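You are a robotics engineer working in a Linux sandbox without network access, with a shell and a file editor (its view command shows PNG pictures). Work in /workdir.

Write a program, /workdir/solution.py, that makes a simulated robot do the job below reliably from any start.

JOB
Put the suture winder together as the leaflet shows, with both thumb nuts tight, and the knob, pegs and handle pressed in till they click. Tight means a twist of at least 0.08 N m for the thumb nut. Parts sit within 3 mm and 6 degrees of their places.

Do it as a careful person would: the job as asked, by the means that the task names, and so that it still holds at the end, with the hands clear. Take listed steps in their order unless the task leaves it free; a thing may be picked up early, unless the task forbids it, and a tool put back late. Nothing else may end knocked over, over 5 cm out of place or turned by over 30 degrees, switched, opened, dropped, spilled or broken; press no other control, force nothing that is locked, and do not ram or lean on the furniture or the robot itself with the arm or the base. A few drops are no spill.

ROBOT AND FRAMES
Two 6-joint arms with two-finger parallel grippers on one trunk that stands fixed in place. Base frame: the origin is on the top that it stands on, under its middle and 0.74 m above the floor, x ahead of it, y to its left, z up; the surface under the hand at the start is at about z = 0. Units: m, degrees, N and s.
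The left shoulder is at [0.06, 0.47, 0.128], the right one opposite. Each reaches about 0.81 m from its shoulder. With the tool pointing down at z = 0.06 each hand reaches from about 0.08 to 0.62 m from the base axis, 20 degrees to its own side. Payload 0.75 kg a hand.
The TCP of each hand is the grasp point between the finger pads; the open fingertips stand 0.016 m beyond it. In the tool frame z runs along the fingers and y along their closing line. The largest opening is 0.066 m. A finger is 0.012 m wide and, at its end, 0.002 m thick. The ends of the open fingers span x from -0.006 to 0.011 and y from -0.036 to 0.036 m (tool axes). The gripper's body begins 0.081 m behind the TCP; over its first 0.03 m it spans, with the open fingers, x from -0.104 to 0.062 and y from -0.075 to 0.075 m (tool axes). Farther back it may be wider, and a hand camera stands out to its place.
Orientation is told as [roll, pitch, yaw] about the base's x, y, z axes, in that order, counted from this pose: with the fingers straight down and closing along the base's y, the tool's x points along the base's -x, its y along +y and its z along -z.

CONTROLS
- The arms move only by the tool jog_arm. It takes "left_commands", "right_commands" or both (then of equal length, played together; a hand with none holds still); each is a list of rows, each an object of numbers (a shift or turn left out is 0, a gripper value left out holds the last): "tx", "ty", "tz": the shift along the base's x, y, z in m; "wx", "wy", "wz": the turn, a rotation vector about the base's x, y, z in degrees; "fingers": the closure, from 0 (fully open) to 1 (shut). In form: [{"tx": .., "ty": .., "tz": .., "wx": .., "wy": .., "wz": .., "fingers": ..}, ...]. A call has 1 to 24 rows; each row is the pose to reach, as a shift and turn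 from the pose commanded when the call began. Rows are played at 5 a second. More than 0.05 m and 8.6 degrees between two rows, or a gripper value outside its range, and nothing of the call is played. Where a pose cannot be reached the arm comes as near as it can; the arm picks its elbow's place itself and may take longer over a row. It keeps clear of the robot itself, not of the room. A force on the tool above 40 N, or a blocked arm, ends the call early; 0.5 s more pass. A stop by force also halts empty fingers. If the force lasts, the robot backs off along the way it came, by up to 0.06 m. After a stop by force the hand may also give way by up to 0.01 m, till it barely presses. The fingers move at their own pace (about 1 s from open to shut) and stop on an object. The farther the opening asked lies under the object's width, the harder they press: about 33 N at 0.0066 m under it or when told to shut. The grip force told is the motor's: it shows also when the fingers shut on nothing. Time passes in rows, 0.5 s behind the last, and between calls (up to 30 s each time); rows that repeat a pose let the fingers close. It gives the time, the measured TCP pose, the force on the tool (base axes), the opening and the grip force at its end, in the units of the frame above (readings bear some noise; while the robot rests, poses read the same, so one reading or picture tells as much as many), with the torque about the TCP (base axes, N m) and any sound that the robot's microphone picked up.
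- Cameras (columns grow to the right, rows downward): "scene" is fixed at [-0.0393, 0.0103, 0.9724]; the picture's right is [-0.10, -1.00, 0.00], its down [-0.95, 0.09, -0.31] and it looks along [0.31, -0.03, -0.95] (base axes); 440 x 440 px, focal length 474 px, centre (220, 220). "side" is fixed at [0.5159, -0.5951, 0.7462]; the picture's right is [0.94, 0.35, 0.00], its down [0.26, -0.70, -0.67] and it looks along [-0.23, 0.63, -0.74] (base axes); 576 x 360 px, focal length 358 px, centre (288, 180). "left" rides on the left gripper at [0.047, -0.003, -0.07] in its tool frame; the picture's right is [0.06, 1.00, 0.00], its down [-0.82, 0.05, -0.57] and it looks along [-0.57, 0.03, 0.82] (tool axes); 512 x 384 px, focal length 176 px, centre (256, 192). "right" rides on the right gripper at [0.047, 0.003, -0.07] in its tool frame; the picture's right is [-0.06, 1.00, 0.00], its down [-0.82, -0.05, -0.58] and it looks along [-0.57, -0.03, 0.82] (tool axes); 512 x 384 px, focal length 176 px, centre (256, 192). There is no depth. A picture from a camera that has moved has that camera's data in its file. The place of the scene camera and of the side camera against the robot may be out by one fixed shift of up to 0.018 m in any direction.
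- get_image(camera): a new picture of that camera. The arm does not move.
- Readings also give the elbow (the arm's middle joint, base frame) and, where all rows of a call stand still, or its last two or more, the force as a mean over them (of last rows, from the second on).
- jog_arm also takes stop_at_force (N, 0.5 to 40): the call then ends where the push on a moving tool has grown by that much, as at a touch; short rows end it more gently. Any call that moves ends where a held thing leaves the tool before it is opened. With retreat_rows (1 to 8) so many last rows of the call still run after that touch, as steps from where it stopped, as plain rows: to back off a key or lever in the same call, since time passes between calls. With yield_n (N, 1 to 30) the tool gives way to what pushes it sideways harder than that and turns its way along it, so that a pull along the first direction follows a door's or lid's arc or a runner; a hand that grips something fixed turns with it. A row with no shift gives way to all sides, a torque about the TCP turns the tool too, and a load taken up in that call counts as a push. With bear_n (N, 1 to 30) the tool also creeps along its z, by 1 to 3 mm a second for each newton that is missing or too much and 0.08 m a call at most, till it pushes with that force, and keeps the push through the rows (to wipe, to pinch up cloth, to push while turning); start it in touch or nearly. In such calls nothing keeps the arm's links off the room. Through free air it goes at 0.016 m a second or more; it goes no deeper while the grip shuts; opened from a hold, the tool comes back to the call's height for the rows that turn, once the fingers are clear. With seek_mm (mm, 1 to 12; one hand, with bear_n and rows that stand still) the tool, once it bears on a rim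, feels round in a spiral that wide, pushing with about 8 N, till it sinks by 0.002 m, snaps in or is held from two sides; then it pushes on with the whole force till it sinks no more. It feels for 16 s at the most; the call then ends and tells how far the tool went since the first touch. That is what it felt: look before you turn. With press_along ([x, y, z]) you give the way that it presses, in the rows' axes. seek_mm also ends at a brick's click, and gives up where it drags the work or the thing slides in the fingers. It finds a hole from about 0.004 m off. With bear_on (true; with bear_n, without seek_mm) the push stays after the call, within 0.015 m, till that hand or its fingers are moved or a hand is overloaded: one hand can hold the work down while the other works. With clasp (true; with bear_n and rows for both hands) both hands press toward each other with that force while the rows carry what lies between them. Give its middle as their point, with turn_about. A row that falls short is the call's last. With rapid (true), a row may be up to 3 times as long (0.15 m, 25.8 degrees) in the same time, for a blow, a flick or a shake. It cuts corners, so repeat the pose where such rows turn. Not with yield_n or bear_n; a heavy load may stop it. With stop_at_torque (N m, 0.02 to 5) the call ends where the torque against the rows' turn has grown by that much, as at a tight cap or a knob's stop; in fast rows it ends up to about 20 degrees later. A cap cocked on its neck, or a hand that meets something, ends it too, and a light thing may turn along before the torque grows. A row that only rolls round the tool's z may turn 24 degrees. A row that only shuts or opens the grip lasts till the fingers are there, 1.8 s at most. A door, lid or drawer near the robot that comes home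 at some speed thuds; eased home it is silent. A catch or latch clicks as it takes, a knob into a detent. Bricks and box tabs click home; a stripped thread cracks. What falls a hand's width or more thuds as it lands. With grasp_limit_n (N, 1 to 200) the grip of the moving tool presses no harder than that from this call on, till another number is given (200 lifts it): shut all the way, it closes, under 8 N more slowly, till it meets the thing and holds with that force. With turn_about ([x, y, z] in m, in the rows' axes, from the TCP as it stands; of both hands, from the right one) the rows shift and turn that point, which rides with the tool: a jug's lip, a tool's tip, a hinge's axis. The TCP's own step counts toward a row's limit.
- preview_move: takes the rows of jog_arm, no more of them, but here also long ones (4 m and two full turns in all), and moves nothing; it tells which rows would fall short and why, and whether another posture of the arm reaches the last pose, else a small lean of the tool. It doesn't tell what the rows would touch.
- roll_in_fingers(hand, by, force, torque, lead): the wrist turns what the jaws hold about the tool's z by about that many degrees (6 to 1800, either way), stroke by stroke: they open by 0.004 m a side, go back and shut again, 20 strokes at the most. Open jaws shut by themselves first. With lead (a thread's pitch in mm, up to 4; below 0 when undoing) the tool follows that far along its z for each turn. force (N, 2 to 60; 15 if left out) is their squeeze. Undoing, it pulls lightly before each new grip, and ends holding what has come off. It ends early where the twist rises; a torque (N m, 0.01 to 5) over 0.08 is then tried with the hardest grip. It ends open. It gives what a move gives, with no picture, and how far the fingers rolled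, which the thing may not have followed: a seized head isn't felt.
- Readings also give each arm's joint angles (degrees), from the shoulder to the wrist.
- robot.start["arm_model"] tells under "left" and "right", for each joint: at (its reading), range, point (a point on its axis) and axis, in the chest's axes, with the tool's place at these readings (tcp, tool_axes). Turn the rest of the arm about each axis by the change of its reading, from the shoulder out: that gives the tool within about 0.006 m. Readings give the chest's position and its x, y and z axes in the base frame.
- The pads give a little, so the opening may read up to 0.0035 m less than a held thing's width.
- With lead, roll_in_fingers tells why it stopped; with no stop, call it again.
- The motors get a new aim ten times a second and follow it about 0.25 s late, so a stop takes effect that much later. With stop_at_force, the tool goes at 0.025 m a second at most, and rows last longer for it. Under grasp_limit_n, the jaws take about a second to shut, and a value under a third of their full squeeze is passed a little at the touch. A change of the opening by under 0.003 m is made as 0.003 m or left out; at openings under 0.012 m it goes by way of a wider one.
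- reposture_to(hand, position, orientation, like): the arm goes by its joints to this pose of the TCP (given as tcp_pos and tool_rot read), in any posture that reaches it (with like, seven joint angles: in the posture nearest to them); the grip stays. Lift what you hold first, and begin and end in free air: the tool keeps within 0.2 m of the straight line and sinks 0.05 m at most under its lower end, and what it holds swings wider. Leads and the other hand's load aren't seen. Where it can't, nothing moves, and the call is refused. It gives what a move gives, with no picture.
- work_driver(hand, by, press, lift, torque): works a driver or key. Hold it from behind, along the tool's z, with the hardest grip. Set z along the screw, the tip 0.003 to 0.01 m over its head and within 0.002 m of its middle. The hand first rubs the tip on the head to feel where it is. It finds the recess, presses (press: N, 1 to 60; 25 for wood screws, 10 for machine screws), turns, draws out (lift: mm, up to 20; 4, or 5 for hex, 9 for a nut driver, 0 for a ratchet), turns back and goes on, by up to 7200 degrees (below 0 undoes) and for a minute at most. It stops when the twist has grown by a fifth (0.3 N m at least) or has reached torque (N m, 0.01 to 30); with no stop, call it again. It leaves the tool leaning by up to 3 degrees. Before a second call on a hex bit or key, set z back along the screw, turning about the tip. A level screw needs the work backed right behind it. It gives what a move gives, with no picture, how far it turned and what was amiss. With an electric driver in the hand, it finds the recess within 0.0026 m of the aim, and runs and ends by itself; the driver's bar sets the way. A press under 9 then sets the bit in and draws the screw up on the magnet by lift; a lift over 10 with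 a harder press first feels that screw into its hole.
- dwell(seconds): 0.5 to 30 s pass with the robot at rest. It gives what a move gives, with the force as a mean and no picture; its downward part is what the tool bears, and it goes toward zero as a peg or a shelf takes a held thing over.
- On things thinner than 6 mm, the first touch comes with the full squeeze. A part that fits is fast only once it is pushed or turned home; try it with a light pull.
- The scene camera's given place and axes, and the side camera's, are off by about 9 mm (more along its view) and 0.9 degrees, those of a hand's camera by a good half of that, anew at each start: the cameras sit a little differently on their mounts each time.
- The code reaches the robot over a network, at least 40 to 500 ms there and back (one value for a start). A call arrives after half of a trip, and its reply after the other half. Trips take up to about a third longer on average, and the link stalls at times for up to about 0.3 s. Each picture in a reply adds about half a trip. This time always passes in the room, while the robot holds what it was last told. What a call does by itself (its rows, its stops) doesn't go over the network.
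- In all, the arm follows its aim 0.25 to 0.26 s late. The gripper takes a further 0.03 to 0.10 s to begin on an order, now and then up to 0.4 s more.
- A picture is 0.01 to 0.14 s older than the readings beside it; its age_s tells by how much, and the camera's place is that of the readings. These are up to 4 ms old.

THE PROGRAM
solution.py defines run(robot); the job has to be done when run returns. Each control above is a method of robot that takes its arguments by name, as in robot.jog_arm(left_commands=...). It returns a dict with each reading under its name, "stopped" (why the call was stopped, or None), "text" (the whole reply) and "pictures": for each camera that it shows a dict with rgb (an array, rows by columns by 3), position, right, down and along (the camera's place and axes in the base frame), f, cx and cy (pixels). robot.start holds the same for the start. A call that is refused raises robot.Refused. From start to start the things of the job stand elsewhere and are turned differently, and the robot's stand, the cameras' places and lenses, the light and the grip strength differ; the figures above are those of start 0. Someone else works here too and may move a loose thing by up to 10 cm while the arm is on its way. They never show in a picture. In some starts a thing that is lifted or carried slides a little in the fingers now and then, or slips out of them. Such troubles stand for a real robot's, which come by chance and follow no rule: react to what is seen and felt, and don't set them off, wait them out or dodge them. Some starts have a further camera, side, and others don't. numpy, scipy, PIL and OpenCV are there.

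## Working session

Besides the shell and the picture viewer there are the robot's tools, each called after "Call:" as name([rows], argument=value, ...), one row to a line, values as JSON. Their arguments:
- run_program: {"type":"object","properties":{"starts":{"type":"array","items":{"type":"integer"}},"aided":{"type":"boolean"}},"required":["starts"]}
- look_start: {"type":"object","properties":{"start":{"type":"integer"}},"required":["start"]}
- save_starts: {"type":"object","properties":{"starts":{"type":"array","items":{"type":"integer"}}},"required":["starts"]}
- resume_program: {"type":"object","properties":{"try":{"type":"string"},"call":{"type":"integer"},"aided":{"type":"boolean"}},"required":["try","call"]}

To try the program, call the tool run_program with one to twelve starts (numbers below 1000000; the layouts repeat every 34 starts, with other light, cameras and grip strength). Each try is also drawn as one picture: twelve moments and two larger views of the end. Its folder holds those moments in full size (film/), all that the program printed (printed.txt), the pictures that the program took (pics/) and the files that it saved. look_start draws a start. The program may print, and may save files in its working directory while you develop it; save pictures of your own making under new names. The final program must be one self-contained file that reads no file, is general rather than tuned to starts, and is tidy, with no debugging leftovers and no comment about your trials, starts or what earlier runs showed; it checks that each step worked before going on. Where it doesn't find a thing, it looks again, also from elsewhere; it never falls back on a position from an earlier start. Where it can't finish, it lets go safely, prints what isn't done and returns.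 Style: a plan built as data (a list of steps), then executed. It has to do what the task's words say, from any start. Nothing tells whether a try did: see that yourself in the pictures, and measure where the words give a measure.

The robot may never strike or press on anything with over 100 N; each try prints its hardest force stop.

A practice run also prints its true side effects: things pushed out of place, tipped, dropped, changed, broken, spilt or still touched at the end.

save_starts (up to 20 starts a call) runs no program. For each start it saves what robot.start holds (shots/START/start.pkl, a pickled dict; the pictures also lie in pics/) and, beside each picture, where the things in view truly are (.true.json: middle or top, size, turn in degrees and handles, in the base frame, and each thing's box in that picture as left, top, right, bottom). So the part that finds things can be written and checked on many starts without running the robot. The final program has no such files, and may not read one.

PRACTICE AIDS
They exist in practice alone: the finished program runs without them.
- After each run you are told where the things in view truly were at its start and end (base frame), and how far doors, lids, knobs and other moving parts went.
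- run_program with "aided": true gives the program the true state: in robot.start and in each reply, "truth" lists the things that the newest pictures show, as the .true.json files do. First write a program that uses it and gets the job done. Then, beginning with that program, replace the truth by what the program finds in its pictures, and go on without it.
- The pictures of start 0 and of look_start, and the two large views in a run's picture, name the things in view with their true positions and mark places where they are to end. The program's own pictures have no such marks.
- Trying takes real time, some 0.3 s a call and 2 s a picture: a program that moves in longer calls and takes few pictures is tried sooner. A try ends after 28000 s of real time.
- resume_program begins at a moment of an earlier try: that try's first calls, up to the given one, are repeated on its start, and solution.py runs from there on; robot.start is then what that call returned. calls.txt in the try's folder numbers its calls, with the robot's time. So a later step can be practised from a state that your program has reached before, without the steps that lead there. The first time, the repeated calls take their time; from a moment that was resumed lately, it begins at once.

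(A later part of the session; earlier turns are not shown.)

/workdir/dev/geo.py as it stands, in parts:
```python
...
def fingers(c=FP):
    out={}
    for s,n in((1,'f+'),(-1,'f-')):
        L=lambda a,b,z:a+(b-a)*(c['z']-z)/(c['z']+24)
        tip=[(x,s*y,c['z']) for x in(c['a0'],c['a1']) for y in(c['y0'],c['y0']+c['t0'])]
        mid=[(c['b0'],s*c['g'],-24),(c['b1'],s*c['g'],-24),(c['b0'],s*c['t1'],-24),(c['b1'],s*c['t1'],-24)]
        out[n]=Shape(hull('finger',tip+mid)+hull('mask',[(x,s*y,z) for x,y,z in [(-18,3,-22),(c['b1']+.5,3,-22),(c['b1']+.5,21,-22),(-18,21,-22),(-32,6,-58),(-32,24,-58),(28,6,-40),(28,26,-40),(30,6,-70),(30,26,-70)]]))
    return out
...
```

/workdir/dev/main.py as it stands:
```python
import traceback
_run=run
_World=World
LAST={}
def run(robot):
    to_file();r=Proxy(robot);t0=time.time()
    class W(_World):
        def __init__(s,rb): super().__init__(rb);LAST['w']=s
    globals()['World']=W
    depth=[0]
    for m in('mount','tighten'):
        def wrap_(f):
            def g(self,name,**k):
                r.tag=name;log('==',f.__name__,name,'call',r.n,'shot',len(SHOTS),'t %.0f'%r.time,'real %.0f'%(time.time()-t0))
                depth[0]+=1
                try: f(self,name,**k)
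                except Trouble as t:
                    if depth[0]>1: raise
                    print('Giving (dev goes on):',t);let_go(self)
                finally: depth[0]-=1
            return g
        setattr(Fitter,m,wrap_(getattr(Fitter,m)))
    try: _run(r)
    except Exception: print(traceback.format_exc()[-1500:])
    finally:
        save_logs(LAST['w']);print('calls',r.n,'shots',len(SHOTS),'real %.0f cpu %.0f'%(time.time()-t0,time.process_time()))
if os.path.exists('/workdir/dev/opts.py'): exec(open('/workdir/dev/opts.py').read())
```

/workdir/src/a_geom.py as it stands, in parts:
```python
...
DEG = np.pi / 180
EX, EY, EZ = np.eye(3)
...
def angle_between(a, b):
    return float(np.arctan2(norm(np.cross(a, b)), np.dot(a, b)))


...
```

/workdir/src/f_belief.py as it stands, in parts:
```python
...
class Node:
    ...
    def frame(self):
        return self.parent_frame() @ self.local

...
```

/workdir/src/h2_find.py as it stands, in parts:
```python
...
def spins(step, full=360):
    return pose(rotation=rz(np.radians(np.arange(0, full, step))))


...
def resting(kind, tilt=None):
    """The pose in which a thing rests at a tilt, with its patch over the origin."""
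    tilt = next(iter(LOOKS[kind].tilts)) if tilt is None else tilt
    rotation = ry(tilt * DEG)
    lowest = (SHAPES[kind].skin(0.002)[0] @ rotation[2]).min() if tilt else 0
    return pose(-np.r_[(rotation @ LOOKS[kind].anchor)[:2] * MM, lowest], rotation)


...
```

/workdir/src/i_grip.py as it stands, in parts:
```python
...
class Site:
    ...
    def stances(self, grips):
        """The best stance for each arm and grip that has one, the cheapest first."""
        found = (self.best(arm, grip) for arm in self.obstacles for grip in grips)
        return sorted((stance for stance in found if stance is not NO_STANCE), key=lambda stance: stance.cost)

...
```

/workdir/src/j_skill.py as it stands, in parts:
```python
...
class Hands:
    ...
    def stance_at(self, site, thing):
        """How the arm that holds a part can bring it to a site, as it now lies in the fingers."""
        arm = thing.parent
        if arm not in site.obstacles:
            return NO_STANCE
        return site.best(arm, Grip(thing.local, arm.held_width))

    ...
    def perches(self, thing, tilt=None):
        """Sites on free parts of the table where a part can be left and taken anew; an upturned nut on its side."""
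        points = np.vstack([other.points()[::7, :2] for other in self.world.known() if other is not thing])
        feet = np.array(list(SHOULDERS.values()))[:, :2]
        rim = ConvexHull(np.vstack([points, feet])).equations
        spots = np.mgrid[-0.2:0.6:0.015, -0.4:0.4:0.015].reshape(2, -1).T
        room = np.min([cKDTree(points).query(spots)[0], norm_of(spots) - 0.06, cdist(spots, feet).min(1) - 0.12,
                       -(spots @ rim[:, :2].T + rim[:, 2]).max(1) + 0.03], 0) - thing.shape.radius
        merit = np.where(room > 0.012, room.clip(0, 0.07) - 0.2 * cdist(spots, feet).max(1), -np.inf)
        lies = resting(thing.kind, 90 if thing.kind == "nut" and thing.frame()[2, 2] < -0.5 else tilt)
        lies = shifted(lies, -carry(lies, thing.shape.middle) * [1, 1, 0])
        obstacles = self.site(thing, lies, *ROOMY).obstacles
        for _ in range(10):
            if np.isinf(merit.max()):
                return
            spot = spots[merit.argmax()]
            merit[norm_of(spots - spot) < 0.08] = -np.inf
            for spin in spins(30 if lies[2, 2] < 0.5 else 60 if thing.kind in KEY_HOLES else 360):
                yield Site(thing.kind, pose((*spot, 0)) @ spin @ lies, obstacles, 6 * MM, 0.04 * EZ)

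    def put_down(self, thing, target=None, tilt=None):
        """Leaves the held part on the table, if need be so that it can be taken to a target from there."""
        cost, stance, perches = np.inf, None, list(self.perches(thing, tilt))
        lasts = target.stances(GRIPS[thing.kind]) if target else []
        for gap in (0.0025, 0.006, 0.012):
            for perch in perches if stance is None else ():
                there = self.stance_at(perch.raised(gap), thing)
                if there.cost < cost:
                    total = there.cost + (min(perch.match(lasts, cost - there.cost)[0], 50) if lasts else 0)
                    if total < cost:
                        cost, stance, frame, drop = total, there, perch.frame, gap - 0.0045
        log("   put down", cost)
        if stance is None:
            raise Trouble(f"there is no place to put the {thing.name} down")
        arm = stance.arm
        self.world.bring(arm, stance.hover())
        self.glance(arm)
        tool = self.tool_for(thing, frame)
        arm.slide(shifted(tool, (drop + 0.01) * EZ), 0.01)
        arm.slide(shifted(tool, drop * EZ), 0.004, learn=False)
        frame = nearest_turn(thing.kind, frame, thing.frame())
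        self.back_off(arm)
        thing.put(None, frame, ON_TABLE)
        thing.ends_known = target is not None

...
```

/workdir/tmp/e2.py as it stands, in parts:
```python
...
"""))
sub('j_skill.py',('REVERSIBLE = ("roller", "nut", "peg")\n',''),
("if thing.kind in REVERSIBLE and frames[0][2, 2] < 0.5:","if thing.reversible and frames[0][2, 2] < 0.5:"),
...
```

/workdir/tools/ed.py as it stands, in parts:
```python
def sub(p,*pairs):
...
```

```bash
cd /workdir; cat > tmp/e1.py <<'EOF'
import sys; sys.path.insert(0,'tools')
from ed import sub
sub('j_skill.py',
('''        lies = resting(thing.kind, 90 if thing.kind == "nut" and thing.frame()[2, 2] < -0.5 else tilt)
''','''        lies = resting(thing.kind, 90 if tilt is None and thing.kind == "nut" and thing.frame()[2, 2] < -0.5 else tilt)
'''),
('''spins(30 if lies[2, 2] < 0.5 else 60''','''spins(30 if lies[2, 2] < 0.99 else 60'''),
(('''    def put_down(self, thing''','''                there = self.stance_at(perch.raised'''),
'''    def put_down(self, thing, target=None, tilt=None):
        """Leaves the held part on the table, if need be so that it can be taken to a target from there.

        Where the hand can't set it down at the tilt asked for, another in which it rests will do, or the one in
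        which it hangs from upright fingers.
        """
        cost, stance, lasts = np.inf, None, target.stances(GRIPS[thing.kind]) if target else []
        tilts = (tilt, *LOOKS[thing.kind].tilts, round(angle_between(thing.local[:3, 2], -EZ) / DEG))
        for tilt, gap in itertools.product(tilts, (0.0025, 0.006, 0.012)):
            for perch in self.perches(thing, tilt) if stance is None else ():
'''))
EOF
python3 tmp/e1.py; sed -n 100,150p src/j_skill.py; grep -n "def angle_between" -A5 src/a_geom.py; cat dev/lib.py; cat dev/dev_solution.py
cat > dev/faults.txt <<'EOF'
{4: {'only': ('winding wheel', 'first nut'), 'tighten': 1, 'first nut': 'flip'}, 2: {'only': ('winding wheel', 'first nut'), 'tighten': 1, 'first nut': 'flip'}, 3: {'only': ('crank wheel', 'second nut'), 'tighten': 1, 'second nut': 'flip'}, 5: {'only': ('crank wheel', 'second nut'), 'tighten': 1, 'second nut': 'flip'}, 8: {'only': ('winding wheel', 'first nut'), 'tighten': 1, 'first nut': 'flip'}, 9: {'only': ('crank wheel', 'second nut'), 'tighten': 1, 'second nut': 'flip'}}
EOF
```

```text
    def perches(self, thing, tilt=None):
        """Sites on free parts of the table where a part can be left and taken anew; an upturned nut on its side."""
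        points = np.vstack([other.points()[::7, :2] for other in self.world.known() if other is not thing])
        feet = np.array(list(SHOULDERS.values()))[:, :2]
        rim = ConvexHull(np.vstack([points, feet])).equations
        spots = np.mgrid[-0.2:0.6:0.015, -0.4:0.4:0.015].reshape(2, -1).T
        room = np.min([cKDTree(points).query(spots)[0], norm_of(spots) - 0.06, cdist(spots, feet).min(1) - 0.12,
                       -(spots @ rim[:, :2].T + rim[:, 2]).max(1) + 0.03], 0) - thing.shape.radius
        merit = np.where(room > 0.012, room.clip(0, 0.07) - 0.2 * cdist(spots, feet).max(1), -np.inf)
        lies = resting(thing.kind, 90 if tilt is None and thing.kind == "nut" and thing.frame()[2, 2] < -0.5 else tilt)
        lies = shifted(lies, -carry(lies, thing.shape.middle) * [1, 1, 0])
        obstacles = self.site(thing, lies, *ROOMY).obstacles
        for _ in range(10):
            if np.isinf(merit.max()):
                return
            spot = spots[merit.argmax()]
            merit[norm_of(spots - spot) < 0.08] = -np.inf
            for spin in spins(30 if lies[2, 2] < 0.99 else 60 if thing.kind in KEY_HOLES else 360):
                yield Site(thing.kind, pose((*spot, 0)) @ spin @ lies, obstacles, 6 * MM, 0.04 * EZ)

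    def put_down(self, thing, target=None, tilt=None):
        """Leaves the held part on the table, if need be so that it can be taken to a target from there.

        Where the hand can't set it down at the tilt asked for, another in which it rests will do, or the one in
        which it hangs from upright fingers.
        """
        cost, stance, lasts = np.inf, None, target.stances(GRIPS[thing.kind]) if target else []
        tilts = (tilt, *LOOKS[thing.kind].tilts, round(angle_between(thing.local[:3, 2], -EZ) / DEG))
        for tilt, gap in itertools.product(tilts, (0.0025, 0.006, 0.012)):
            for perch in self.perches(thing, tilt) if stance is None else ():
                there = self.stance_at(perch.raised(gap), thing)
                if there.cost < cost:
                    total = there.cost + (min(perch.match(lasts, cost - there.cost)[0], 50) if lasts else 0)
                    if total < cost:
                        cost, stance, frame, drop = total, there, perch.frame, gap - 0.0045
        log("   put down", cost)
        if stance is None:
            raise Trouble(f"there is no place to put the {thing.name} down")
        arm = stance.arm
        self.world.bring(arm, stance.hover())
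        self.glance(arm)
        tool = self.tool_for(thing, frame)
        arm.slide(shifted(tool, (drop + 0.01) * EZ), 0.01)
        arm.slide(shifted(tool, drop * EZ), 0.004, learn=False)
        frame = nearest_turn(thing.kind, frame, thing.frame())
        self.back_off(arm)
        thing.put(None, frame, ON_TABLE)
        thing.ends_known = target is not None

    def first_stance(self, thing, target):
        """How to take a part for a target, and whether it must be left on the table and taken anew on the way."""
106:def angle_between(a, b):
107-    return float(np.arctan2(norm(np.cross(a, b)), np.dot(a, b)))
108-
109-
110-def align(a, b):
111-    """The least rotation that takes direction a to direction b."""
import pickle,sys,time,glob,os
sys.path.insert(0,'/workdir/tools')
from sheet import sheet
from tr import truth
for f in sorted(glob.glob('/workdir/src/*.py'),key=lambda f:(lambda b:b[0]+(b[1] if b[1]!='_' else '0'))(os.path.basename(f))): exec(compile(open(f).read(),f,'exec'))
np.set_printoptions(precision=2,suppress=True,linewidth=200)
U6=np.array([MM]*3+[DEG]*3)
def rd(o,n): return pose(o[n+'_tcp_pos'],Rotation.from_euler('xyz',o[n+'_tool_rot'],degrees=True).as_matrix()@TOOL_DOWN)
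def draw(p,bodies,z=2,crop=None,which=None,reach=3):
    im=cv2.resize(p.rgb.astype(np.uint8),None,fx=z,fy=z,interpolation=cv2.INTER_CUBIC)
    for sh,T in (which or bodies):
        if sh is SHAPES['table'] or isinstance(sh,Balls): continue
        o=Outline(p,sh,T,bodies,reach)
        if not len(o.points): continue
        for u,n,ee in zip(o.pixels,o.normals,o.errors(np.zeros(len(o.points)))):
            c=(0,255,0) if abs(ee)<0.7 else (255,160,0) if abs(ee)<100 else (255,0,255)
            P=lambda u:tuple((((u+.5)*z-.5)*16).astype(int))
            if .7<abs(ee)<100: cv2.line(im,P(u),P(u-n*ee),c,1,cv2.LINE_AA,4)
            cv2.circle(im,P(u),14,c,-1,cv2.LINE_AA,4)
    if crop is not None: im=im[crop[1]*z:crop[3]*z,crop[0]*z:crop[2]*z]
    return np.ascontiguousarray(im)
KIND={'winder base':'base','yellow line reel':'reel','reel axle':'axle','guide roller':'roller','winding wheel':'winding wheel','crank wheel':'crank wheel','axle knob':'knob','thumb nut':'nut','winding peg':'peg','crank handle':'handle','peg block':'block','leaflet':'leaflet','spool rest':'rest'}
def true_frames(TR):
    """start poses from a truth list -> {name: frame}"""
    out={};rest=[t for t in TR if t['name']=='spool rest']
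    for t in TR:
        k=KIND[t['name']];R=rz(t['yaw']*DEG)
        if k in('reel','axle','knob'): R=rz(rest[0]['yaw']*DEG)@ry((-90 if k=='axle' else 90)*DEG)
        if k=='handle': R=R@rx(-90*DEG)
        T=pose(t['centre']-R@SHAPES[k].middle,R)
        if k in('base','rest','block','leaflet'): T=pose((*t['centre'][:2],0),R)
        out[[n for n in THINGS if THINGS[n]==k and n not in out][0]]=T
    return out
exec(open('/workdir/dev/lib.py').read()); exec(open('/workdir/dev/harness.py').read())
exec(open('/workdir/dev/main.py').read())
```

Call:
run_program(starts=[4,2,3,5,8,9])

```text
start 4: the program ran to its end; ended at 678 s after 325 calls; force stops 0; side effects: none; picture: runs/055_start4/film.png
truly, at the start (base frame, m): winder base middle [0.406, -0.024, 0.04], turned -101.0 degrees; yellow line reel middle [0.433, 0.325, 0.055], turned -43.0 degrees; reel axle middle [0.341, 0.338, 0.022], turned -163.0 degrees; guide roller middle [0.211, -0.061, 0.01], turned -115.0 degrees; winding wheel middle [0.47, -0.319, 0.014], turned 48.0 degrees; crank wheel middle [0.183, -0.142, 0.014], turned 73.0 degrees; axle knob middle [0.352, 0.264, 0.022], turned -172.0 degrees; thumb nut middle [0.193, -0.279, 0.006], turned 41.0 degrees; thumb nut middle [0.143, 0.025, 0.006], turned 125.0 degrees; winding peg middle [0.316, -0.267, 0.038], turned -91.0 degrees; winding peg middle [0.315, -0.312, 0.038], turned -91.0 degrees; crank handle middle [0.247, -0.307, 0.008], turned 131.0 degrees; peg block middle [0.315, -0.312, 0.009], turned -91.0 degrees; spool rest middle [0.394, 0.32, 0.017], turned -82.0 degrees; leaflet middle [0.632, -0.015, 0.133], turned -90.0 degrees
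truly, at the end (base frame, m): winder base middle [0.406, -0.024, 0.04], turned -101.0 degrees; yellow line reel middle [0.433, 0.325, 0.055], turned -43.0 degrees; reel axle middle [0.341, 0.338, 0.022], turned -163.0 degrees; guide roller middle [0.211, -0.061, 0.01], turned -115.0 degrees; winding wheel middle [0.365, -0.047, 0.032], turned -101.0 degrees; crank wheel middle [0.183, -0.142, 0.014], turned 73.0 degrees; axle knob middle [0.352, 0.264, 0.022], turned -172.0 degrees; thumb nut middle [0.366, -0.047, 0.053], turned -68.0 degrees; thumb nut middle [0.143, 0.025, 0.006], turned 125.0 degrees; winding peg middle [0.316, -0.267, 0.038], turned -91.0 degrees; winding peg middle [0.315, -0.312, 0.038], turned -91.0 degrees; crank handle middle [0.247, -0.307, 0.008], turned 131.0 degrees; peg block middle [0.315, -0.312, 0.009], turned -91.0 degrees; spool rest middle [0.394, 0.32, 0.017], turned -82.0 degrees
The fault: flipping first nut
Mishap with the first nut: its thread doesn't catch.
calls 325 shots 59 real 462 cpu 84

start 2: the program ran to its end; ended at 727 s after 305 calls; force stops 0; side effects: none; picture: runs/055_start2/film.png
truly, at the start (base frame, m): winder base middle [0.314, -0.003, 0.04], turned -86.0 degrees; yellow line reel middle [0.328, 0.254, 0.055], turned -48.0 degrees; reel axle middle [0.237, 0.275, 0.022], turned -168.0 degrees; guide roller middle [0.155, 0.317, 0.01], turned 47.0 degrees; winding wheel middle [0.374, -0.419, 0.014], turned -110.0 degrees; crank wheel middle [0.063, -0.12, 0.014], turned -155.0 degrees; axle knob middle [0.242, 0.201, 0.022], turned -177.0 degrees; thumb nut middle [0.129, -0.252, 0.006], turned 11.0 degrees; thumb nut middle [0.581, -0.297, 0.006], turned -111.0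 degrees; winding peg middle [0.41, -0.215, 0.038], turned -92.0 degrees; winding peg middle [0.408, -0.26, 0.038], turned -92.0 degrees; crank handle middle [0.218, -0.219, 0.008], turned -113.0 degrees; spool rest middle [0.288, 0.252, 0.017], turned -87.0 degrees; leaflet middle [0.532, 0.105, 0.133], turned -91.0 degrees; peg block middle [0.408, -0.26, 0.009], turned -92.0 degrees
truly, at the end (base frame, m): winder base middle [0.313, -0.003, 0.04], turned -86.0 degrees; yellow line reel middle [0.328, 0.254, 0.055], turned -48.0 degrees; reel axle middle [0.237, 0.275, 0.022], turned -168.0 degrees; guide roller middle [0.155, 0.317, 0.01], turned 47.0 degrees; winding wheel middle [0.281, -0.036, 0.032], turned 95.0 degrees; crank wheel middle [0.063, -0.12, 0.014], turned -155.0 degrees; axle knob middle [0.242, 0.201, 0.022], turned -177.0 degrees; thumb nut middle [0.129, -0.252, 0.006], turned 11.0 degrees; thumb nut middle [0.281, -0.036, 0.053], turned 167.0 degrees; winding peg middle [0.41, -0.215, 0.038], turned -92.0 degrees; winding peg middle [0.408, -0.26, 0.038], turned -92.0 degrees; crank handle middle [0.218, -0.219, 0.008], turned -113.0 degrees; spool rest middle [0.288, 0.252, 0.017], turned -87.0 degrees; peg block middle [0.408, -0.26, 0.009], turned -92.0 degrees
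The fault: flipping first nut
Mishap with the first nut: its thread doesn't catch.
calls 305 shots 59 real 479 cpu 91

start 3: the program ran to its end; ended at 407 s after 218 calls; force stops 0; side effects: none; picture: runs/055_start3/film.png
truly, at the start (base frame, m): winder base middle [0.345, 0.009, 0.04], turned -85.0 degrees; yellow line reel middle [0.428, 0.32, 0.055], turned -55.0 degrees; reel axle middle [0.339, 0.351, 0.022], turned -175.0 degrees; guide roller middle [0.198, -0.123, 0.01], turned 66.0 degrees; winding wheel middle [0.453, -0.228, 0.014], turned -114.0 degrees; crank wheel middle [0.497, -0.383, 0.014], turned -15.0 degrees; axle knob middle [0.336, 0.277, 0.022], turned 176.0 degrees; thumb nut middle [0.118, -0.277, 0.006], turned -16.0 degrees; thumb nut middle [0.342, -0.224, 0.006], turned 110.0 degrees; winding peg middle [0.217, -0.191, 0.038], turned -63.0 degrees; winding peg middle [0.237, -0.231, 0.038], turned -63.0 degrees; crank handle middle [0.386, -0.359, 0.008], turned -80.0 degrees; peg block middle [0.237, -0.231, 0.009], turned -63.0 degrees; leaflet middle [0.633, -0.008, 0.133], turned -89.0 degrees; spool rest middle [0.388, 0.322, 0.017], turned -94.0 degrees
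truly, at the end (base frame, m): winder base middle [0.345, 0.009, 0.04], turned -85.0 degrees; yellow line reel middle [0.428, 0.32, 0.055], turned -55.0 degrees; reel axle middle [0.339, 0.351, 0.022], turned -175.0 degrees; guide roller middle [0.198, -0.123, 0.01], turned 66.0 degrees; winding wheel middle [0.453, -0.228, 0.014], turned -114.0 degrees; crank wheel middle [0.365, -0.081, 0.032], turned -84.0 degrees; axle knob middle [0.336, 0.277, 0.022], turned 176.0 degrees; thumb nut middle [0.365, -0.082, 0.053], turned 31.0 degrees; thumb nut middle [0.342, -0.224, 0.006], turned 110.0 degrees; winding peg middle [0.217, -0.191, 0.038], turned -63.0 degrees; winding peg middle [0.237, -0.231, 0.038], turned -63.0 degrees; crank handle middle [0.386, -0.359, 0.008], turned -80.0 degrees; spool rest middle [0.388, 0.322, 0.017], turned -94.0 degrees; peg block middle [0.237, -0.231, 0.009], turned -63.0 degrees
The fault: flipping second nut
calls 218 shots 49 real 278 cpu 49

start 5: the program ran to its end; ended at 1090 s after 534 calls; force stops 0; side effects: none; picture: runs/055_start5/film.png
truly, at the start (base frame, m): winder base middle [0.255, -0.032, 0.04], turned 102.0 degrees; yellow line reel middle [0.286, 0.266, 0.055], turned -33.0 degrees; reel axle middle [0.193, 0.262, 0.022], turned -153.0 degrees; guide roller middle [0.406, 0.091, 0.01], turned 26.0 degrees; winding wheel middle [0.448, -0.04, 0.014], turned -171.0 degrees; crank wheel middle [0.428, -0.44, 0.014], turned -161.0 degrees; axle knob middle [0.218, 0.192, 0.022], turned -162.0 degrees; thumb nut middle [0.157, -0.249, 0.006], turned 17.0 degrees; thumb nut middle [0.573, -0.257, 0.006], turned 37.0 degrees; winding peg middle [0.429, -0.26, 0.038], turned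 -70.0 degrees; crank handle middle [0.268, -0.295, 0.008], turned -64.0 degrees; spool rest middle [0.248, 0.254, 0.017], turned -72.0 degrees; peg block middle [0.444, -0.303, 0.009], turned -70.0 degrees; leaflet middle [0.632, -0.015, 0.133], turned -90.0 degrees
truly, at the end (base frame, m): winder base middle [0.255, -0.032, 0.04], turned 102.0 degrees; yellow line reel middle [0.286, 0.266, 0.055], turned -33.0 degrees; reel axle middle [0.193, 0.262, 0.022], turned -153.0 degrees; guide roller middle [0.406, 0.091, 0.01], turned 26.0 degrees; winding wheel middle [0.448, -0.04, 0.014], turned -171.0 degrees; crank wheel middle [0.224, 0.055, 0.032], turned 88.0 degrees; axle knob middle [0.218, 0.192, 0.022], turned -162.0 degrees; thumb nut middle [0.157, -0.249, 0.006], turned 17.0 degrees; thumb nut middle [0.224, 0.055, 0.053], turned -133.0 degrees; winding peg middle [0.429, -0.26, 0.038], turned -70.0 degrees; crank handle middle [0.268, -0.295, 0.008], turned -64.0 degrees; spool rest middle [0.248, 0.254, 0.017], turned -72.0 degrees; peg block middle [0.444, -0.303, 0.009], turned -70.0 degrees
The fault: flipping second nut
Mishap with the second nut: its thread doesn't catch.
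Mishap with the second nut: the second nut slipped out of the left hand.
Mishap with the second nut: its thread doesn't catch.
calls 534 shots 68 real 674 cpu 113

start 8: the program ran to its end; ended at 657 s after 302 calls; force stops 0; side effects: none; picture: runs/055_start8/film.png
truly, at the start (base frame, m): winder base middle [0.366, -0.032, 0.04], turned -89.0 degrees; yellow line reel middle [0.387, 0.235, 0.055], turned -62.0 degrees; reel axle middle [0.304, 0.278, 0.022], turned 178.0 degrees; guide roller middle [0.494, -0.061, 0.01], turned -45.0 degrees; winding wheel middle [0.441, -0.246, 0.014], turned -90.0 degrees; crank wheel middle [0.335, -0.284, 0.014], turned -68.0 degrees; axle knob middle [0.291, 0.204, 0.022], turned 169.0 degrees; thumb nut middle [0.148, -0.068, 0.006], turned -96.0 degrees; thumb nut middle [0.224, -0.106, 0.006], turned 72.0 degrees; winding peg middle [0.235, -0.216, 0.038], turned -102.0 degrees; winding peg middle [0.226, -0.26, 0.038], turned -102.0 degrees; crank handle middle [0.556, -0.414, 0.008], turned -30.0 degrees; spool rest middle [0.348, 0.243, 0.017], turned -101.0 degrees; peg block middle [0.226, -0.26, 0.009], turned -102.0 degrees; leaflet middle [0.633, -0.068, 0.133], turned -91.0 degrees
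truly, at the end (base frame, m): winder base middle [0.366, -0.032, 0.04], turned -89.0 degrees; yellow line reel middle [0.387, 0.235, 0.055], turned -62.0 degrees; reel axle middle [0.304, 0.278, 0.022], turned 178.0 degrees; guide roller middle [0.494, -0.061, 0.01], turned -45.0 degrees; winding wheel middle [0.332, -0.062, 0.032], turned -89.0 degrees; crank wheel middle [0.335, -0.284, 0.014], turned -68.0 degrees; axle knob middle [0.291, 0.204, 0.022], turned 169.0 degrees; thumb nut middle [0.148, -0.068, 0.006], turned -96.0 degrees; thumb nut middle [0.332, -0.063, 0.053], turned -6.0 degrees; winding peg middle [0.235, -0.216, 0.038], turned -102.0 degrees; winding peg middle [0.226, -0.26, 0.038], turned -102.0 degrees; crank handle middle [0.556, -0.414, 0.008], turned -30.0 degrees; peg block middle [0.226, -0.26, 0.009], turned -102.0 degrees; spool rest middle [0.348, 0.243, 0.017], turned -101.0 degrees
The fault: flipping first nut
Mishap with the first nut: its thread doesn't catch.
calls 302 shots 59 real 448 cpu 92

start 9: the program ran to its end; ended at 817 s after 384 calls; force stops 0; side effects: none; picture: runs/055_start9/film.png
truly, at the start (base frame, m): winder base middle [0.31, 0.021, 0.04], turned -11.0 degrees; yellow line reel middle [0.431, 0.291, 0.055], turned -73.0 degrees; reel axle middle [0.356, 0.348, 0.022], turned 167.0 degrees; guide roller middle [0.112, 0.085, 0.01], turned 49.0 degrees; winding wheel middle [0.396, -0.191, 0.014], turned 148.0 degrees; crank wheel middle [0.398, -0.405, 0.014], turned 94.0 degrees; axle knob middle [0.33, 0.278, 0.022], turned 158.0 degrees; thumb nut middle [0.193, -0.17, 0.006], turned -1.0 degrees; thumb nut middle [0.287, -0.131, 0.006], turned 35.0 degrees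; winding peg middle [0.267, -0.23, 0.038], turned -105.0 degrees; winding peg middle [0.255, -0.274, 0.038], turned -105.0 degrees; crank handle middle [0.032, -0.163, 0.008], turned 119.0 degrees; peg block middle [0.255, -0.274, 0.009], turned -105.0 degrees; spool rest middle [0.394, 0.306, 0.017], turned -112.0 degrees; leaflet middle [0.629, -0.021, 0.133], turned -89.0 degrees
truly, at the end (base frame, m): winder base middle [0.31, 0.021, 0.04], turned -11.0 degrees; yellow line reel middle [0.431, 0.291, 0.055], turned -73.0 degrees; reel axle middle [0.356, 0.348, 0.022], turned 167.0 degrees; guide roller middle [0.112, 0.085, 0.01], turned 49.0 degrees; winding wheel middle [0.396, -0.191, 0.014], turned 148.0 degrees; crank wheel middle [0.404, 0.015, 0.032], turned -14.0 degrees; axle knob middle [0.33, 0.278, 0.022], turned 158.0 degrees; thumb nut middle [0.403, 0.015, 0.053], turned 33.0 degrees; thumb nut middle [0.287, -0.131, 0.006], turned 35.0 degrees; winding peg middle [0.267, -0.23, 0.038], turned -105.0 degrees; winding peg middle [0.255, -0.274, 0.038], turned -105.0 degrees; crank handle middle [0.032, -0.163, 0.008], turned 119.0 degrees; spool rest middle [0.394, 0.306, 0.017], turned -112.0 degrees; peg block middle [0.255, -0.274, 0.009], turned -105.0 degrees
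Mishap with the crank wheel: the crank wheel slipped out of the right hand.
The fault: flipping second nut
Mishap with the second nut: the second nut slipped out of the right hand.
Mishap with the second nut: its thread doesn't catch.
calls 384 shots 67 real 515 cpu 88
```

```bash
cd /workdir; echo '{}' > dev/faults.txt; python3 tools/build.py; wc final.py; awk 'length>120' final.py | wc -l; sed -n 1,470p final.py
```

```text
unused arg _ 2356
unused def tighten
unused arg _ 2356
unused const _
undefined set() lines 2656
  2656  15521 131791 final.py
0
"""Assembles the suture winder with two soft arms, guided by the hand cameras."""
import functools
import itertools
from dataclasses import dataclass

import cv2
import numpy as np
from scipy.sparse.csgraph import dijkstra
from scipy.spatial import ConvexHull, cKDTree
from scipy.spatial.distance import cdist
from scipy.spatial.transform import Rotation

MM = 1e-3
DEG = np.pi / 180
EX, EY, EZ = np.eye(3)


# ---------------------------------------------------------------- rigid motions

def turn(vector):
    """Rotation matrix of a rotation vector (radians)."""
    return cv2.Rodrigues(np.asarray(vector, float).reshape(3, 1))[0]


def turn_vector(rotation):
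    return Rotation.from_matrix(rotation).as_rotvec()


def about(axis, angle):
    """Rotation matrices about a coordinate axis (0, 1 or 2), for one angle or an array of them."""
    out = np.zeros(np.shape(angle) + (3, 3))
    i, j = (axis + 1) % 3, (axis + 2) % 3
    out[..., axis, axis] = 1
    out[..., i, i] = out[..., j, j] = np.cos(angle)
    out[..., j, i] = np.sin(angle)
    out[..., i, j] = -np.sin(angle)
    return out


def rx(angle):
    return about(0, angle)


def ry(angle):
    return about(1, angle)


def rz(angle):
    return about(2, angle)


def pose(position=(0, 0, 0), rotation=np.eye(3)):
    out = np.zeros(np.broadcast_shapes(np.shape(position)[:-1], np.shape(rotation)[:-2]) + (4, 4))
    out[..., :3, :3], out[..., :3, 3], out[..., 3, 3] = rotation, position, 1
    return out


def at_mm(x, y, z, rotation=np.eye(3)):
    return pose(np.array([x, y, z]) * MM, rotation)


def inverse(frame):
    return pose(-frame[:3, :3].T @ frame[:3, 3], frame[:3, :3].T)


def carry(frame, points):
    if frame.ndim > 2:
        return points @ frame[..., :3, :3].swapaxes(-1, -2) + frame[..., None, :3, 3]
    return np.asarray(points) @ frame[:3, :3].T + frame[:3, 3]


def nudged(frame, six):
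    """The frame shifted by six[:3] and turned about its own origin by six[3:]."""
    return pose(frame[:3, 3] + six[:3], turn(six[3:]) @ frame[:3, :3])


def difference(frame, reference):
    """The shift and turn that nudge reference into frame."""
    return np.r_[frame[:3, 3] - reference[:3, 3], turn_vector(frame[:3, :3] @ reference[:3, :3].T)]


def shifted(frame, shift):
    return pose(frame[..., :3, 3] + shift, frame[..., :3, :3])


def norm(vector):
    return float(np.linalg.norm(vector))


def norm_of(vectors):
    return np.linalg.norm(vectors, axis=-1)


def unit(vector):
    return np.asarray(vector, float) / max(norm(vector), 1e-12)


def wrap(angle):
    return (angle + np.pi) % (2 * np.pi) - np.pi


def heading(vector):
    return float(np.arctan2(vector[1], vector[0]))


def angle_between(a, b):
    return float(np.arctan2(norm(np.cross(a, b)), np.dot(a, b)))


def align(a, b):
    """The least rotation that takes direction a to direction b."""
    axis = np.cross(a, b)
    if norm(axis) < 1e-9:
        axis = np.cross(a, EX if abs(a[0]) < 0.9 * norm(a) else EY)
    return turn(unit(axis) * angle_between(a, b))


def crossing(vector):
    """The matrix that takes the cross product with a vector."""
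    return np.cross(np.eye(3), vector)


def both(rotation):
    """Turns the shift and the turn of a nudge alike."""
    return np.kron(np.eye(2), rotation)


def spread_of(shift, tilt):
    """Covariance of a nudge from its spreads in mm and degrees, each one number or one for each axis."""
    return np.diag(np.r_[np.broadcast_to(shift, 3) * MM, np.broadcast_to(tilt, 3) * DEG] ** 2)


# ---------------------------------------------------------------- paints

# Mean and spread of (log brightness, log red/green, log blue/green), with the table's colour as the reference.
TABLE_COLOUR = np.array([140.0, 172.0, 155.0])
PAINTS = {
    "any": ((4.9, -0.05, 0.0), (0.5, 0.5, 0.5)),
    "mask": ((3.7, -0.04, -0.03), (0.4, 0.1, 0.1)),
    "finger": ((3.7, -0.06, -0.04), (0.33, 0.08, 0.08)),
    "table": ((4.9, -0.19, -0.1), (0.33, 0.05, 0.05)),
    "blue": ((4.35, -0.15, 0.3), (0.3, 0.07, 0.09)),
    "navy": ((3.95, -0.22, 0.35), (0.35, 0.09, 0.1)),
    "white": ((5.1, 0.0, -0.01), (0.3, 0.045, 0.05)),
    "gloss": ((5.0, -0.06, -0.03), (0.35, 0.1, 0.1)),
    "paper": ((5.0, 0.0, -0.02), (0.35, 0.05, 0.06)),
    "red": ((4.25, 0.88, -0.12), (0.35, 0.2, 0.11)),
    "brass": ((4.25, 0.18, -0.9), (0.33, 0.12, 0.24)),
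    "glare": ((5.4, 0.04, -0.35), (0.2, 0.07, 0.25)),
    "yellow": ((4.25, 0.0, -1.15), (0.42, 0.07, 0.28)),
    "wood": ((4.65, 0.22, -0.33), (0.33, 0.06, 0.08)),
    "black": ((3.85, -0.02, -0.04), (0.38, 0.1, 0.13)),
    "steel": ((4.7, -0.03, -0.07), (0.42, 0.13, 0.16)),
    "print": ((4.75, -0.02, -0.05), (0.3, 0.07, 0.07)),
    "white hole": ((4.1, 0.02, -0.03), (0.4, 0.06, 0.07)),
    "red hole": ((3.1, 0.95, -0.05), (0.35, 0.22, 0.12)),
    "brass hole": ((3.4, 0.08, -0.92), (0.27, 0.13, 0.2)),
    "wood hole": ((3.6, 0.28, -0.42), (0.42, 0.09, 0.12)),
    "navy hole": ((3.3, -0.2, 0.2), (0.4, 0.12, 0.18)),
}
PAINT = {name: number for number, name in enumerate(PAINTS)}
PAINT_MEAN, PAINT_SPREAD = np.array(list(PAINTS.values())).swapaxes(0, 1)


# ---------------------------------------------------------------- solids and their outlines

LINE, CIRCLE, FLANK = range(3)


def hull(paint, points):
    """Convex solid through points (mm)."""
    return [("hull", paint, np.array(points, float) * MM)]


def box(paint, xs, ys, zs, rounding=0.0):
    corners = []
    for signs in itertools.product((0, 1), repeat=3):
        corner = np.array([span[s] for span, s in zip((xs, ys, zs), signs)], float)
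        inward = rounding * (1 - 2 * np.array(signs))
        ways = np.vstack([np.eye(3), (1 - np.eye(3)) / np.sqrt(2)])
        corners += list(corner + inward * (1 - ways)) if rounding else [corner]
    return hull(paint, corners)


def lathe(paint, profile, at=(0, 0, 0), axis=EZ):
    """Stack of cones through a profile of (radius, height) in mm."""
    at, axis = np.array(at, float), np.array(axis, float)
    return [("cone", paint, ((at + h0 * axis) * MM, axis, (h1 - h0) * MM, r0 * MM, r1 * MM))
            for (r0, h0), (r1, h1) in zip(profile, profile[1:]) if h1 > h0]


def disc(paint, radius, at, axis=EZ):
    """A round patch on a face, such as the mouth of a hole."""
    return lathe(paint, [(radius, 0), (radius, 0.03)], at, axis)


class Shape:
    """A union of convex solids that can be hit by rays and can list the edges a camera may see."""

    def __init__(self, solids):
        self.solids = solids
        planes, starts, hull_paints, cones, cone_paints, edges, extent = [], [], [], [], [], [], []
        for kind, paint, data in solids:
            paint = PAINT[paint]
            if kind == "hull":
                mesh = ConvexHull(data)
                starts.append(len(planes))
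                planes += list(np.unique(mesh.equations.round(7), axis=0))
                hull_paints.append(paint)
                extent += list(data)
                edges += [(LINE, paint, 0, 0, *data[a], *data[b], *EX, *EY) for a, b in self.creases(mesh)]
                continue
            foot, axis, length, r0, r1 = data
            head = foot + axis * length
            across = unit(np.cross(axis, EY if abs(axis[1]) < 0.9 else EX))
            frame = (*across, *np.cross(axis, across))
            cones.append((*foot, *axis, length, r0, (r1 - r0) / length))
            cone_paints.append(paint)
            extent += [end + s * r * np.sqrt(1 - axis.clip(-1, 1) ** 2) for end, r in ((foot, r0), (head, r1))
                       for s in (-1, 1)]
            edges.append((CIRCLE, paint, r1, r1, *head, *head, *frame))
            if length > 0.2 * MM:
                edges.append((CIRCLE, paint, r0, r0, *foot, *foot, *frame))
                edges += [(FLANK + side, paint, r0, r1, *foot, *head, *frame) for side in (0, 1)]
        self.planes, self.starts = np.array(planes, np.float32), starts
        self.cones = np.array(cones)
        self.paints = np.array(hull_paints + cone_paints)
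        edges = np.array(edges)
        self.edges = edges[np.sort(np.unique(edges.round(7), axis=0, return_index=True)[1])]
        self.low, self.high = np.min(extent, 0), np.max(extent, 0)
        self.middle, self.radius = (self.low + self.high) / 2, norm(self.high - self.low) / 2

    @staticmethod
    def creases(mesh):
        found = set()
        for face, corners in enumerate(mesh.simplices):
            for k, other in enumerate(mesh.neighbors[face]):
                if mesh.equations[face, :3] @ mesh.equations[other, :3] < 0.998:
                    found.add(tuple(sorted(np.delete(corners, k))))
        return sorted(found)

    @functools.cache
    def skin(self, spacing):
        """Points on the solids' faces, about `spacing` apart, and the paint of each."""
        points, paints = [], []
        for kind, paint, data in self.solids:
            if kind == "hull":
                found = []
                for a, b, c in data[ConvexHull(data).simplices]:
                    count = int(max(norm(a - b), norm(b - c), norm(c - a)) / spacing) + 2
                    u, v = np.mgrid[:count, :count].reshape(2, -1, 1) / (count - 1)
                    found.append((a + u * (b - a) + v * (c - a))[(u + v)[:, 0] < 1.001])
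            else:
                foot, axis, length, r0, r1 = data
                corners, found = np.array([(0, 0), (r0, 0), (r1, length), (0, length)]), []
                for a, b in zip(corners, corners[1:]):
                    for radius, height in np.linspace(a, b, int(norm(b - a) / spacing) + 2):
                        angles = np.linspace(0, 2 * np.pi, int(2 * np.pi * radius / spacing) + 2)
                        ring = rz(angles) @ [radius, 0, height]
                        found.append(foot + ring @ align(EZ, axis).T)
            points.append(np.vstack(found))
            paints += [PAINT[paint]] * len(points[-1])
        points = np.vstack(points)
        distinct = np.unique((points / (0.75 * spacing)).round(), axis=0, return_index=True)[1]
        return points[distinct], np.array(paints)[distinct]

    def hit(self, origin, rays):
        """Depth and paint where each ray from origin first meets the shape (depth inf for a miss)."""
        depths = []
        with np.errstate(all="ignore"):
            if self.starts:
                slope = rays.astype(np.float32) @ self.planes[:, :3].T
                cross = -(self.planes[:, :3] @ origin.astype(np.float32) + self.planes[:, 3]) / slope
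                enter = np.maximum.reduceat(np.where(slope < 0, cross, 0), self.starts, axis=1)
                leave = np.minimum.reduceat(np.where(slope >= 0, cross, np.inf), self.starts, axis=1)
                depths.append(np.where((enter < leave) & (enter > 0), enter, np.inf))
            if len(self.cones):
                start, axis = origin - self.cones[:, :3], self.cones[:, 3:6]
                length, r0, taper = self.cones[:, 6:].T
                height, climb = (start * axis).sum(1), rays @ axis.T
                radius, growth = r0 + taper * height, taper * climb
                a = (rays ** 2).sum(1)[:, None] - climb ** 2 - growth ** 2
                b = rays @ start.T - height * climb - radius * growth
                c = (start ** 2).sum(1) - height ** 2 - radius ** 2
                root = np.sqrt(b * b - a * c)
                first, second = (-b - root) / a, (-b + root) / a
                low, high = -height / climb, (length - height) / climb
                enter = np.maximum(np.minimum(low, high), np.where((a > 0) | (growth > 0), first, -np.inf))
                leave = np.minimum(np.maximum(low, high), np.where((a > 0) | (growth < 0), second, np.inf))
                depths.append(np.where((enter < leave) & (enter > 0), enter, np.inf))
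        depths = np.hstack(depths)
        nearest = depths.argmin(1)
        return depths[np.arange(len(rays)), nearest], self.paints[nearest]

    def sample(self, eye, step):
        """Edge number, angle and run of points about `step` radians apart as seen from eye."""
        kind, r0, r1 = self.edges[:, 0], self.edges[:, 2], self.edges[:, 3]
        foot, head, across, beside = np.split(self.edges[:, 4:], 4, axis=1)
        run, to_eye = head - foot, eye - foot
        length = np.linalg.norm(run, axis=1) + 1e-12
        along = (to_eye * run).sum(1) / length
        distance = np.linalg.norm(to_eye - run * (along / length).clip(0, 1)[:, None], axis=1)
        u, v = (to_eye * across).sum(1), (to_eye * beside).sum(1)
        grazing = (r0 + (r1 - r0) / length * along) / (np.hypot(u, v) + 1e-12)
        flank = np.arctan2(v, u) + np.where(kind == FLANK, 1, -1) * np.arccos(grazing.clip(-1, 1))
        count = np.where(kind == CIRCLE, np.maximum(12, 2 * np.pi * r0 / (step * distance)),
                         np.minimum(length / (step * distance) + 0.5, 70)).astype(int)
        count[(kind >= FLANK) & (abs(grazing) >= 1)] = 0
        edge = np.repeat(np.arange(len(count)), count)
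        share = (np.arange(len(edge)) - np.repeat(np.cumsum(count) - count, count) + 0.5) / count[edge]
        return edge, np.where(kind[edge] == CIRCLE, 2 * np.pi * share, flank[edge]), share

    def points(self, edge, angle, share):
        """Places and tangents of sampled edge points."""
        rows = self.edges[edge]
        r0, r1 = rows[:, 2:3], rows[:, 3:4]
        foot, head, across, beside = np.split(rows[:, 4:], 4, axis=1)
        cos, sin, share = np.cos(angle)[:, None], np.sin(angle)[:, None], share[:, None]
        radial = cos * across + sin * beside
        tangent = np.where(rows[:, :1] == CIRCLE, cos * beside - sin * across, head - foot + (r1 - r0) * radial)
        return foot + share * (head - foot) + (r0 + share * (r1 - r0)) * radial, tangent


class Balls:
    """Balls (x, y, z, radius) that hide whatever is behind them."""

    middle, radius = np.zeros(3), np.inf

    def __init__(self, balls):
        self.balls = balls

    def hit(self, origin, rays):
        middles, squares = self.balls[:, :3] - origin, (rays ** 2).sum(1)[:, None]
        along = rays @ middles.T
        inside = along ** 2 - squares * ((middles ** 2).sum(1) - self.balls[:, 3] ** 2)
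        depth = np.where((inside > 0) & (along > 0), along / squares, np.inf).min(1)
        return depth, np.full(len(rays), PAINT["mask"])


# ---------------------------------------------------------------- pictures and edges in them

EDGE_NOISE = 0.3


def hue(rgb):
    """Log brightness and two log colour ratios: the ratios hardly change in a shadow."""
    logs = np.log(np.maximum(rgb, 0) + 10.0)
    return np.stack([logs.mean(-1), logs[..., 0] - logs[..., 1], logs[..., 2] - logs[..., 1]], -1)


def misfit(hues, paint):
    """Squared distance, in spreads, of hues from what a paint looks like."""
    return np.square((hues - PAINT_MEAN[paint]) / PAINT_SPREAD[paint]).sum(-1)


def gleaming_misfit(hues, paint):
    """The misfit, allowing for brass that mirrors the light."""
    return np.minimum(misfit(hues, paint), np.where(paint == PAINT["brass"], misfit(hues, PAINT["glare"]) + 2, np.inf))


DISTINCT = misfit(PAINT_MEAN[:, None], np.arange(len(PAINTS))) > 1
DISTINCT = DISTINCT | DISTINCT.T
DISTINCT[PAINT["steel"], PAINT["finger"]] = DISTINCT[PAINT["finger"], PAINT["steel"]] = False
DISTINCT[PAINT["mask"]] = DISTINCT[:, PAINT["mask"]] = False


class Picture:
    def __init__(self, data):
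        self.rgb = np.asarray(data["rgb"], np.float32)
        self.f, self.centre = float(data["f"]), np.array([data["cx"], data["cy"]]) - 0.5
        self.size = np.array(self.rgb.shape[1::-1])
        axes = np.array([data["right"], data["down"], data["along"]]).T
        self.told = pose(data["position"], Rotation.from_matrix(axes).as_matrix())
        self.smooth = cv2.GaussianBlur(self.rgb, (0, 0), 0.6)

    def balance(self, gains):
        self.smooth = self.smooth * np.float32(gains)

    def project(self, points):
        return points[..., :2] / np.maximum(points[..., 2:], 1e-3) * self.f + self.centre

    def rays(self, pixels):
        flat = (np.asarray(pixels, float) - self.centre) / self.f
        return np.concatenate([flat, np.ones_like(flat[..., :1])], -1)

    def inside(self, pixels, margin):
        return ((pixels > margin) & (pixels < self.size - 1 - margin)).all(-1)

    def colours(self, pixels):
        pixels = pixels.astype(np.float32)
        return cv2.remap(self.smooth, pixels[..., 0], pixels[..., 1], cv2.INTER_CUBIC,
                         borderMode=cv2.BORDER_REPLICATE)


def cast(bodies, rays):
    """Depth and paint seen along rays; bodies are (shape, pose in the camera's frame)."""
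    depth, paint = np.full(len(rays), np.inf), np.full(len(rays), PAINT["any"])
    lengths = np.linalg.norm(rays, axis=1)
    for shape, frame in bodies:
        middle = carry(frame, shape.middle)
        near = np.flatnonzero((np.linalg.norm(np.cross(rays, middle), axis=1) < shape.radius * lengths))
        if len(near):
            found, colour = shape.hit(inverse(frame)[:3, 3], rays[near] @ frame[:3, :3])
            first = found < depth[near]
            depth[near[first]], paint[near[first]] = found[first], colour[first]
    return depth, paint


class Outline:
    """Points on a body's visible edges between two paints, with the picture's edges found near each."""

    CLEAR = 1.8

    def __init__(self, picture, shape, frame, bodies, reach, spacing=3.0):
        self.picture = picture
        self.key = shape.sample(inverse(frame)[:3, 3], spacing / picture.f)
        self.points, tangents = shape.points(*self.key)
        seen = carry(frame, self.points)
        self.pixels = picture.project(seen)
        tangents = tangents / np.linalg.norm(tangents, axis=1, keepdims=True)
        run = picture.project(seen + 1e-4 * tangents @ frame[:3, :3].T) - self.pixels
        self.normals = run[:, ::-1] * [1, -1] / (np.linalg.norm(run, axis=1, keepdims=True) + 1e-12)
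        self.sides = np.zeros((len(seen), 2), int)
        self.keep((seen[:, 2] > 0.015) & picture.inside(self.pixels, 4))
        for offset in (0.15, self.CLEAR):
            probes = self.pixels[:, None] + np.array([-offset, offset])[:, None] * self.normals[:, None]
            depth, paint = (a.reshape(-1, 2) for a in cast(bodies, picture.rays(probes).reshape(-1, 3)))
            if offset < 1:
                own = shape.edges[self.key[0], 1:2] == paint
                gap = depth - carry(frame, self.points)[:, 2:]
                self.sides = paint
                self.keep(DISTINCT[tuple(paint.T)] & (own & (abs(gap) < 3 * MM)).any(1) & (gap > -3 * MM).all(1))
            else:
                self.keep((paint == self.sides).all(1))
        self.found = self.search(reach) if len(self.points) else np.zeros((0, 3))

    def keep(self, chosen):
        self.key = tuple(part[chosen] for part in self.key)
        self.points, self.pixels = self.points[chosen], self.pixels[chosen]
        self.normals, self.sides = self.normals[chosen], self.sides[chosen]

    def search(self, reach):
        """Offsets along each normal of up to three edges with the right colours on both sides."""
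        steps = np.arange(-np.ceil(reach) - 3, np.ceil(reach) + 3.1, 0.5)
        line = self.pixels[:, None] + steps[:, None] * self.normals[:, None]
        beside = 0.8 * self.normals[:, None, ::-1] * [1, -1]
        profile = sum(self.picture.colours(line + k * beside) for k in (-1, 0, 1)) / 3
        before, after = profile[:, :-8], profile[:, 8:]
        jump = np.linalg.norm(after - before, axis=2)
        slope = np.linalg.norm(profile[:, 5:-3] - profile[:, 3:-5], axis=2)
        first, second = self.sides[:, :1], self.sides[:, 1:]
        a, b = hue(before), hue(after)
        misfits = np.array([gleaming_misfit(a, first), gleaming_misfit(b, second)])
        swapped = gleaming_misfit(a, second) + gleaming_misfit(b, first) - misfits.sum(0)
        good = (misfits.max(0) < 22) & (swapped > 2) & (jump > 0.1 * np.linalg.norm(before + after + 60, axis=2) / 2)
        left, middle, right = slope[:, :-2], slope[:, 1:-1], slope[:, 2:]
        score = np.where((middle > left) & (middle >= right) & good[:, 1:-1] & (middle > 0.2 * jump[:, 1:-1]),
                         middle * np.minimum(swapped[:, 1:-1], 30), 0)
        place = steps[5:-5] + 0.25 * (left - right) / np.minimum(left - 2 * middle + right, -1e-6)
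        best = np.argsort(-score, axis=1)[:, :3]
        score, place = np.take_along_axis(score, best, 1), np.take_along_axis(place, best, 1)
        return np.where(score > 0.3 * score[:, :1] + 1e-9, place, 1e3)

    def offsets(self, frame):
        """How far along its normal each point lies, with the body at frame, from where it was sampled."""
        return ((self.picture.project(carry(frame, self.points)) - self.pixels) * self.normals).sum(1)

    def errors(self, offsets):
        gaps = offsets[:, None] - self.found
        return np.take_along_axis(gaps, abs(gaps).argmin(1)[:, None], 1)[:, 0]
```

```bash
cd /workdir; grep -nE "\blog\(|state\(|# dev|TODO|planned|truth|pickle|open\(|start [0-9]|tru\(" final.py | cut -c1-150; grep -n "#" final.py | grep -v "# -----" | cut -c1-160; grep -n "print(" final.py | cut -c1-150; cp final.py solution.py; rm -rf tmp/src_056; cp -r src tmp/src_056; cp final.py tmp/final_056.py
```

```text
270:        with np.errstate(all="ignore"):
347:    logs = np.log(np.maximum(rgb, 0) + 10.0)
703:    with np.errstate(invalid="ignore"):
135:# Mean and spread of (log brightness, log red/green, log blue/green), with the table's colour as the reference.
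618:# A part's z is its axis: it goes into its place with the end at z = 0 first.
1723:# Points on the left half of the table (x, y) and the way the camera faces there; the right arm mirrors them.
1891:# Grips for fitting a part, and further ones that only do for moving it to where it can be taken anew.
2614:# The leaflet's steps in order: what is done, to which part, and how.
1743:            print(f"Skipping a view: {trouble}.")
1786:            print(f"The {name} hasn't been seen yet.")
2466:        print(f"Mishap with the {thing.name}: {trouble}.")
2470:            print(f"And then: {further}.")
2604:                print(f"Mishap with the {name}: its thread doesn't catch.")
2641:            print(f"The {arm.hand} hand isn't clear: {trouble}.")
2651:            print(f"Done: {action} the {name}.")
2654:        print(f"Giving up: {trouble}.")
2655:        print("Not done: " + ", ".join(f"{action} the {name}" for action, name, _ in to_do) + ".")
```

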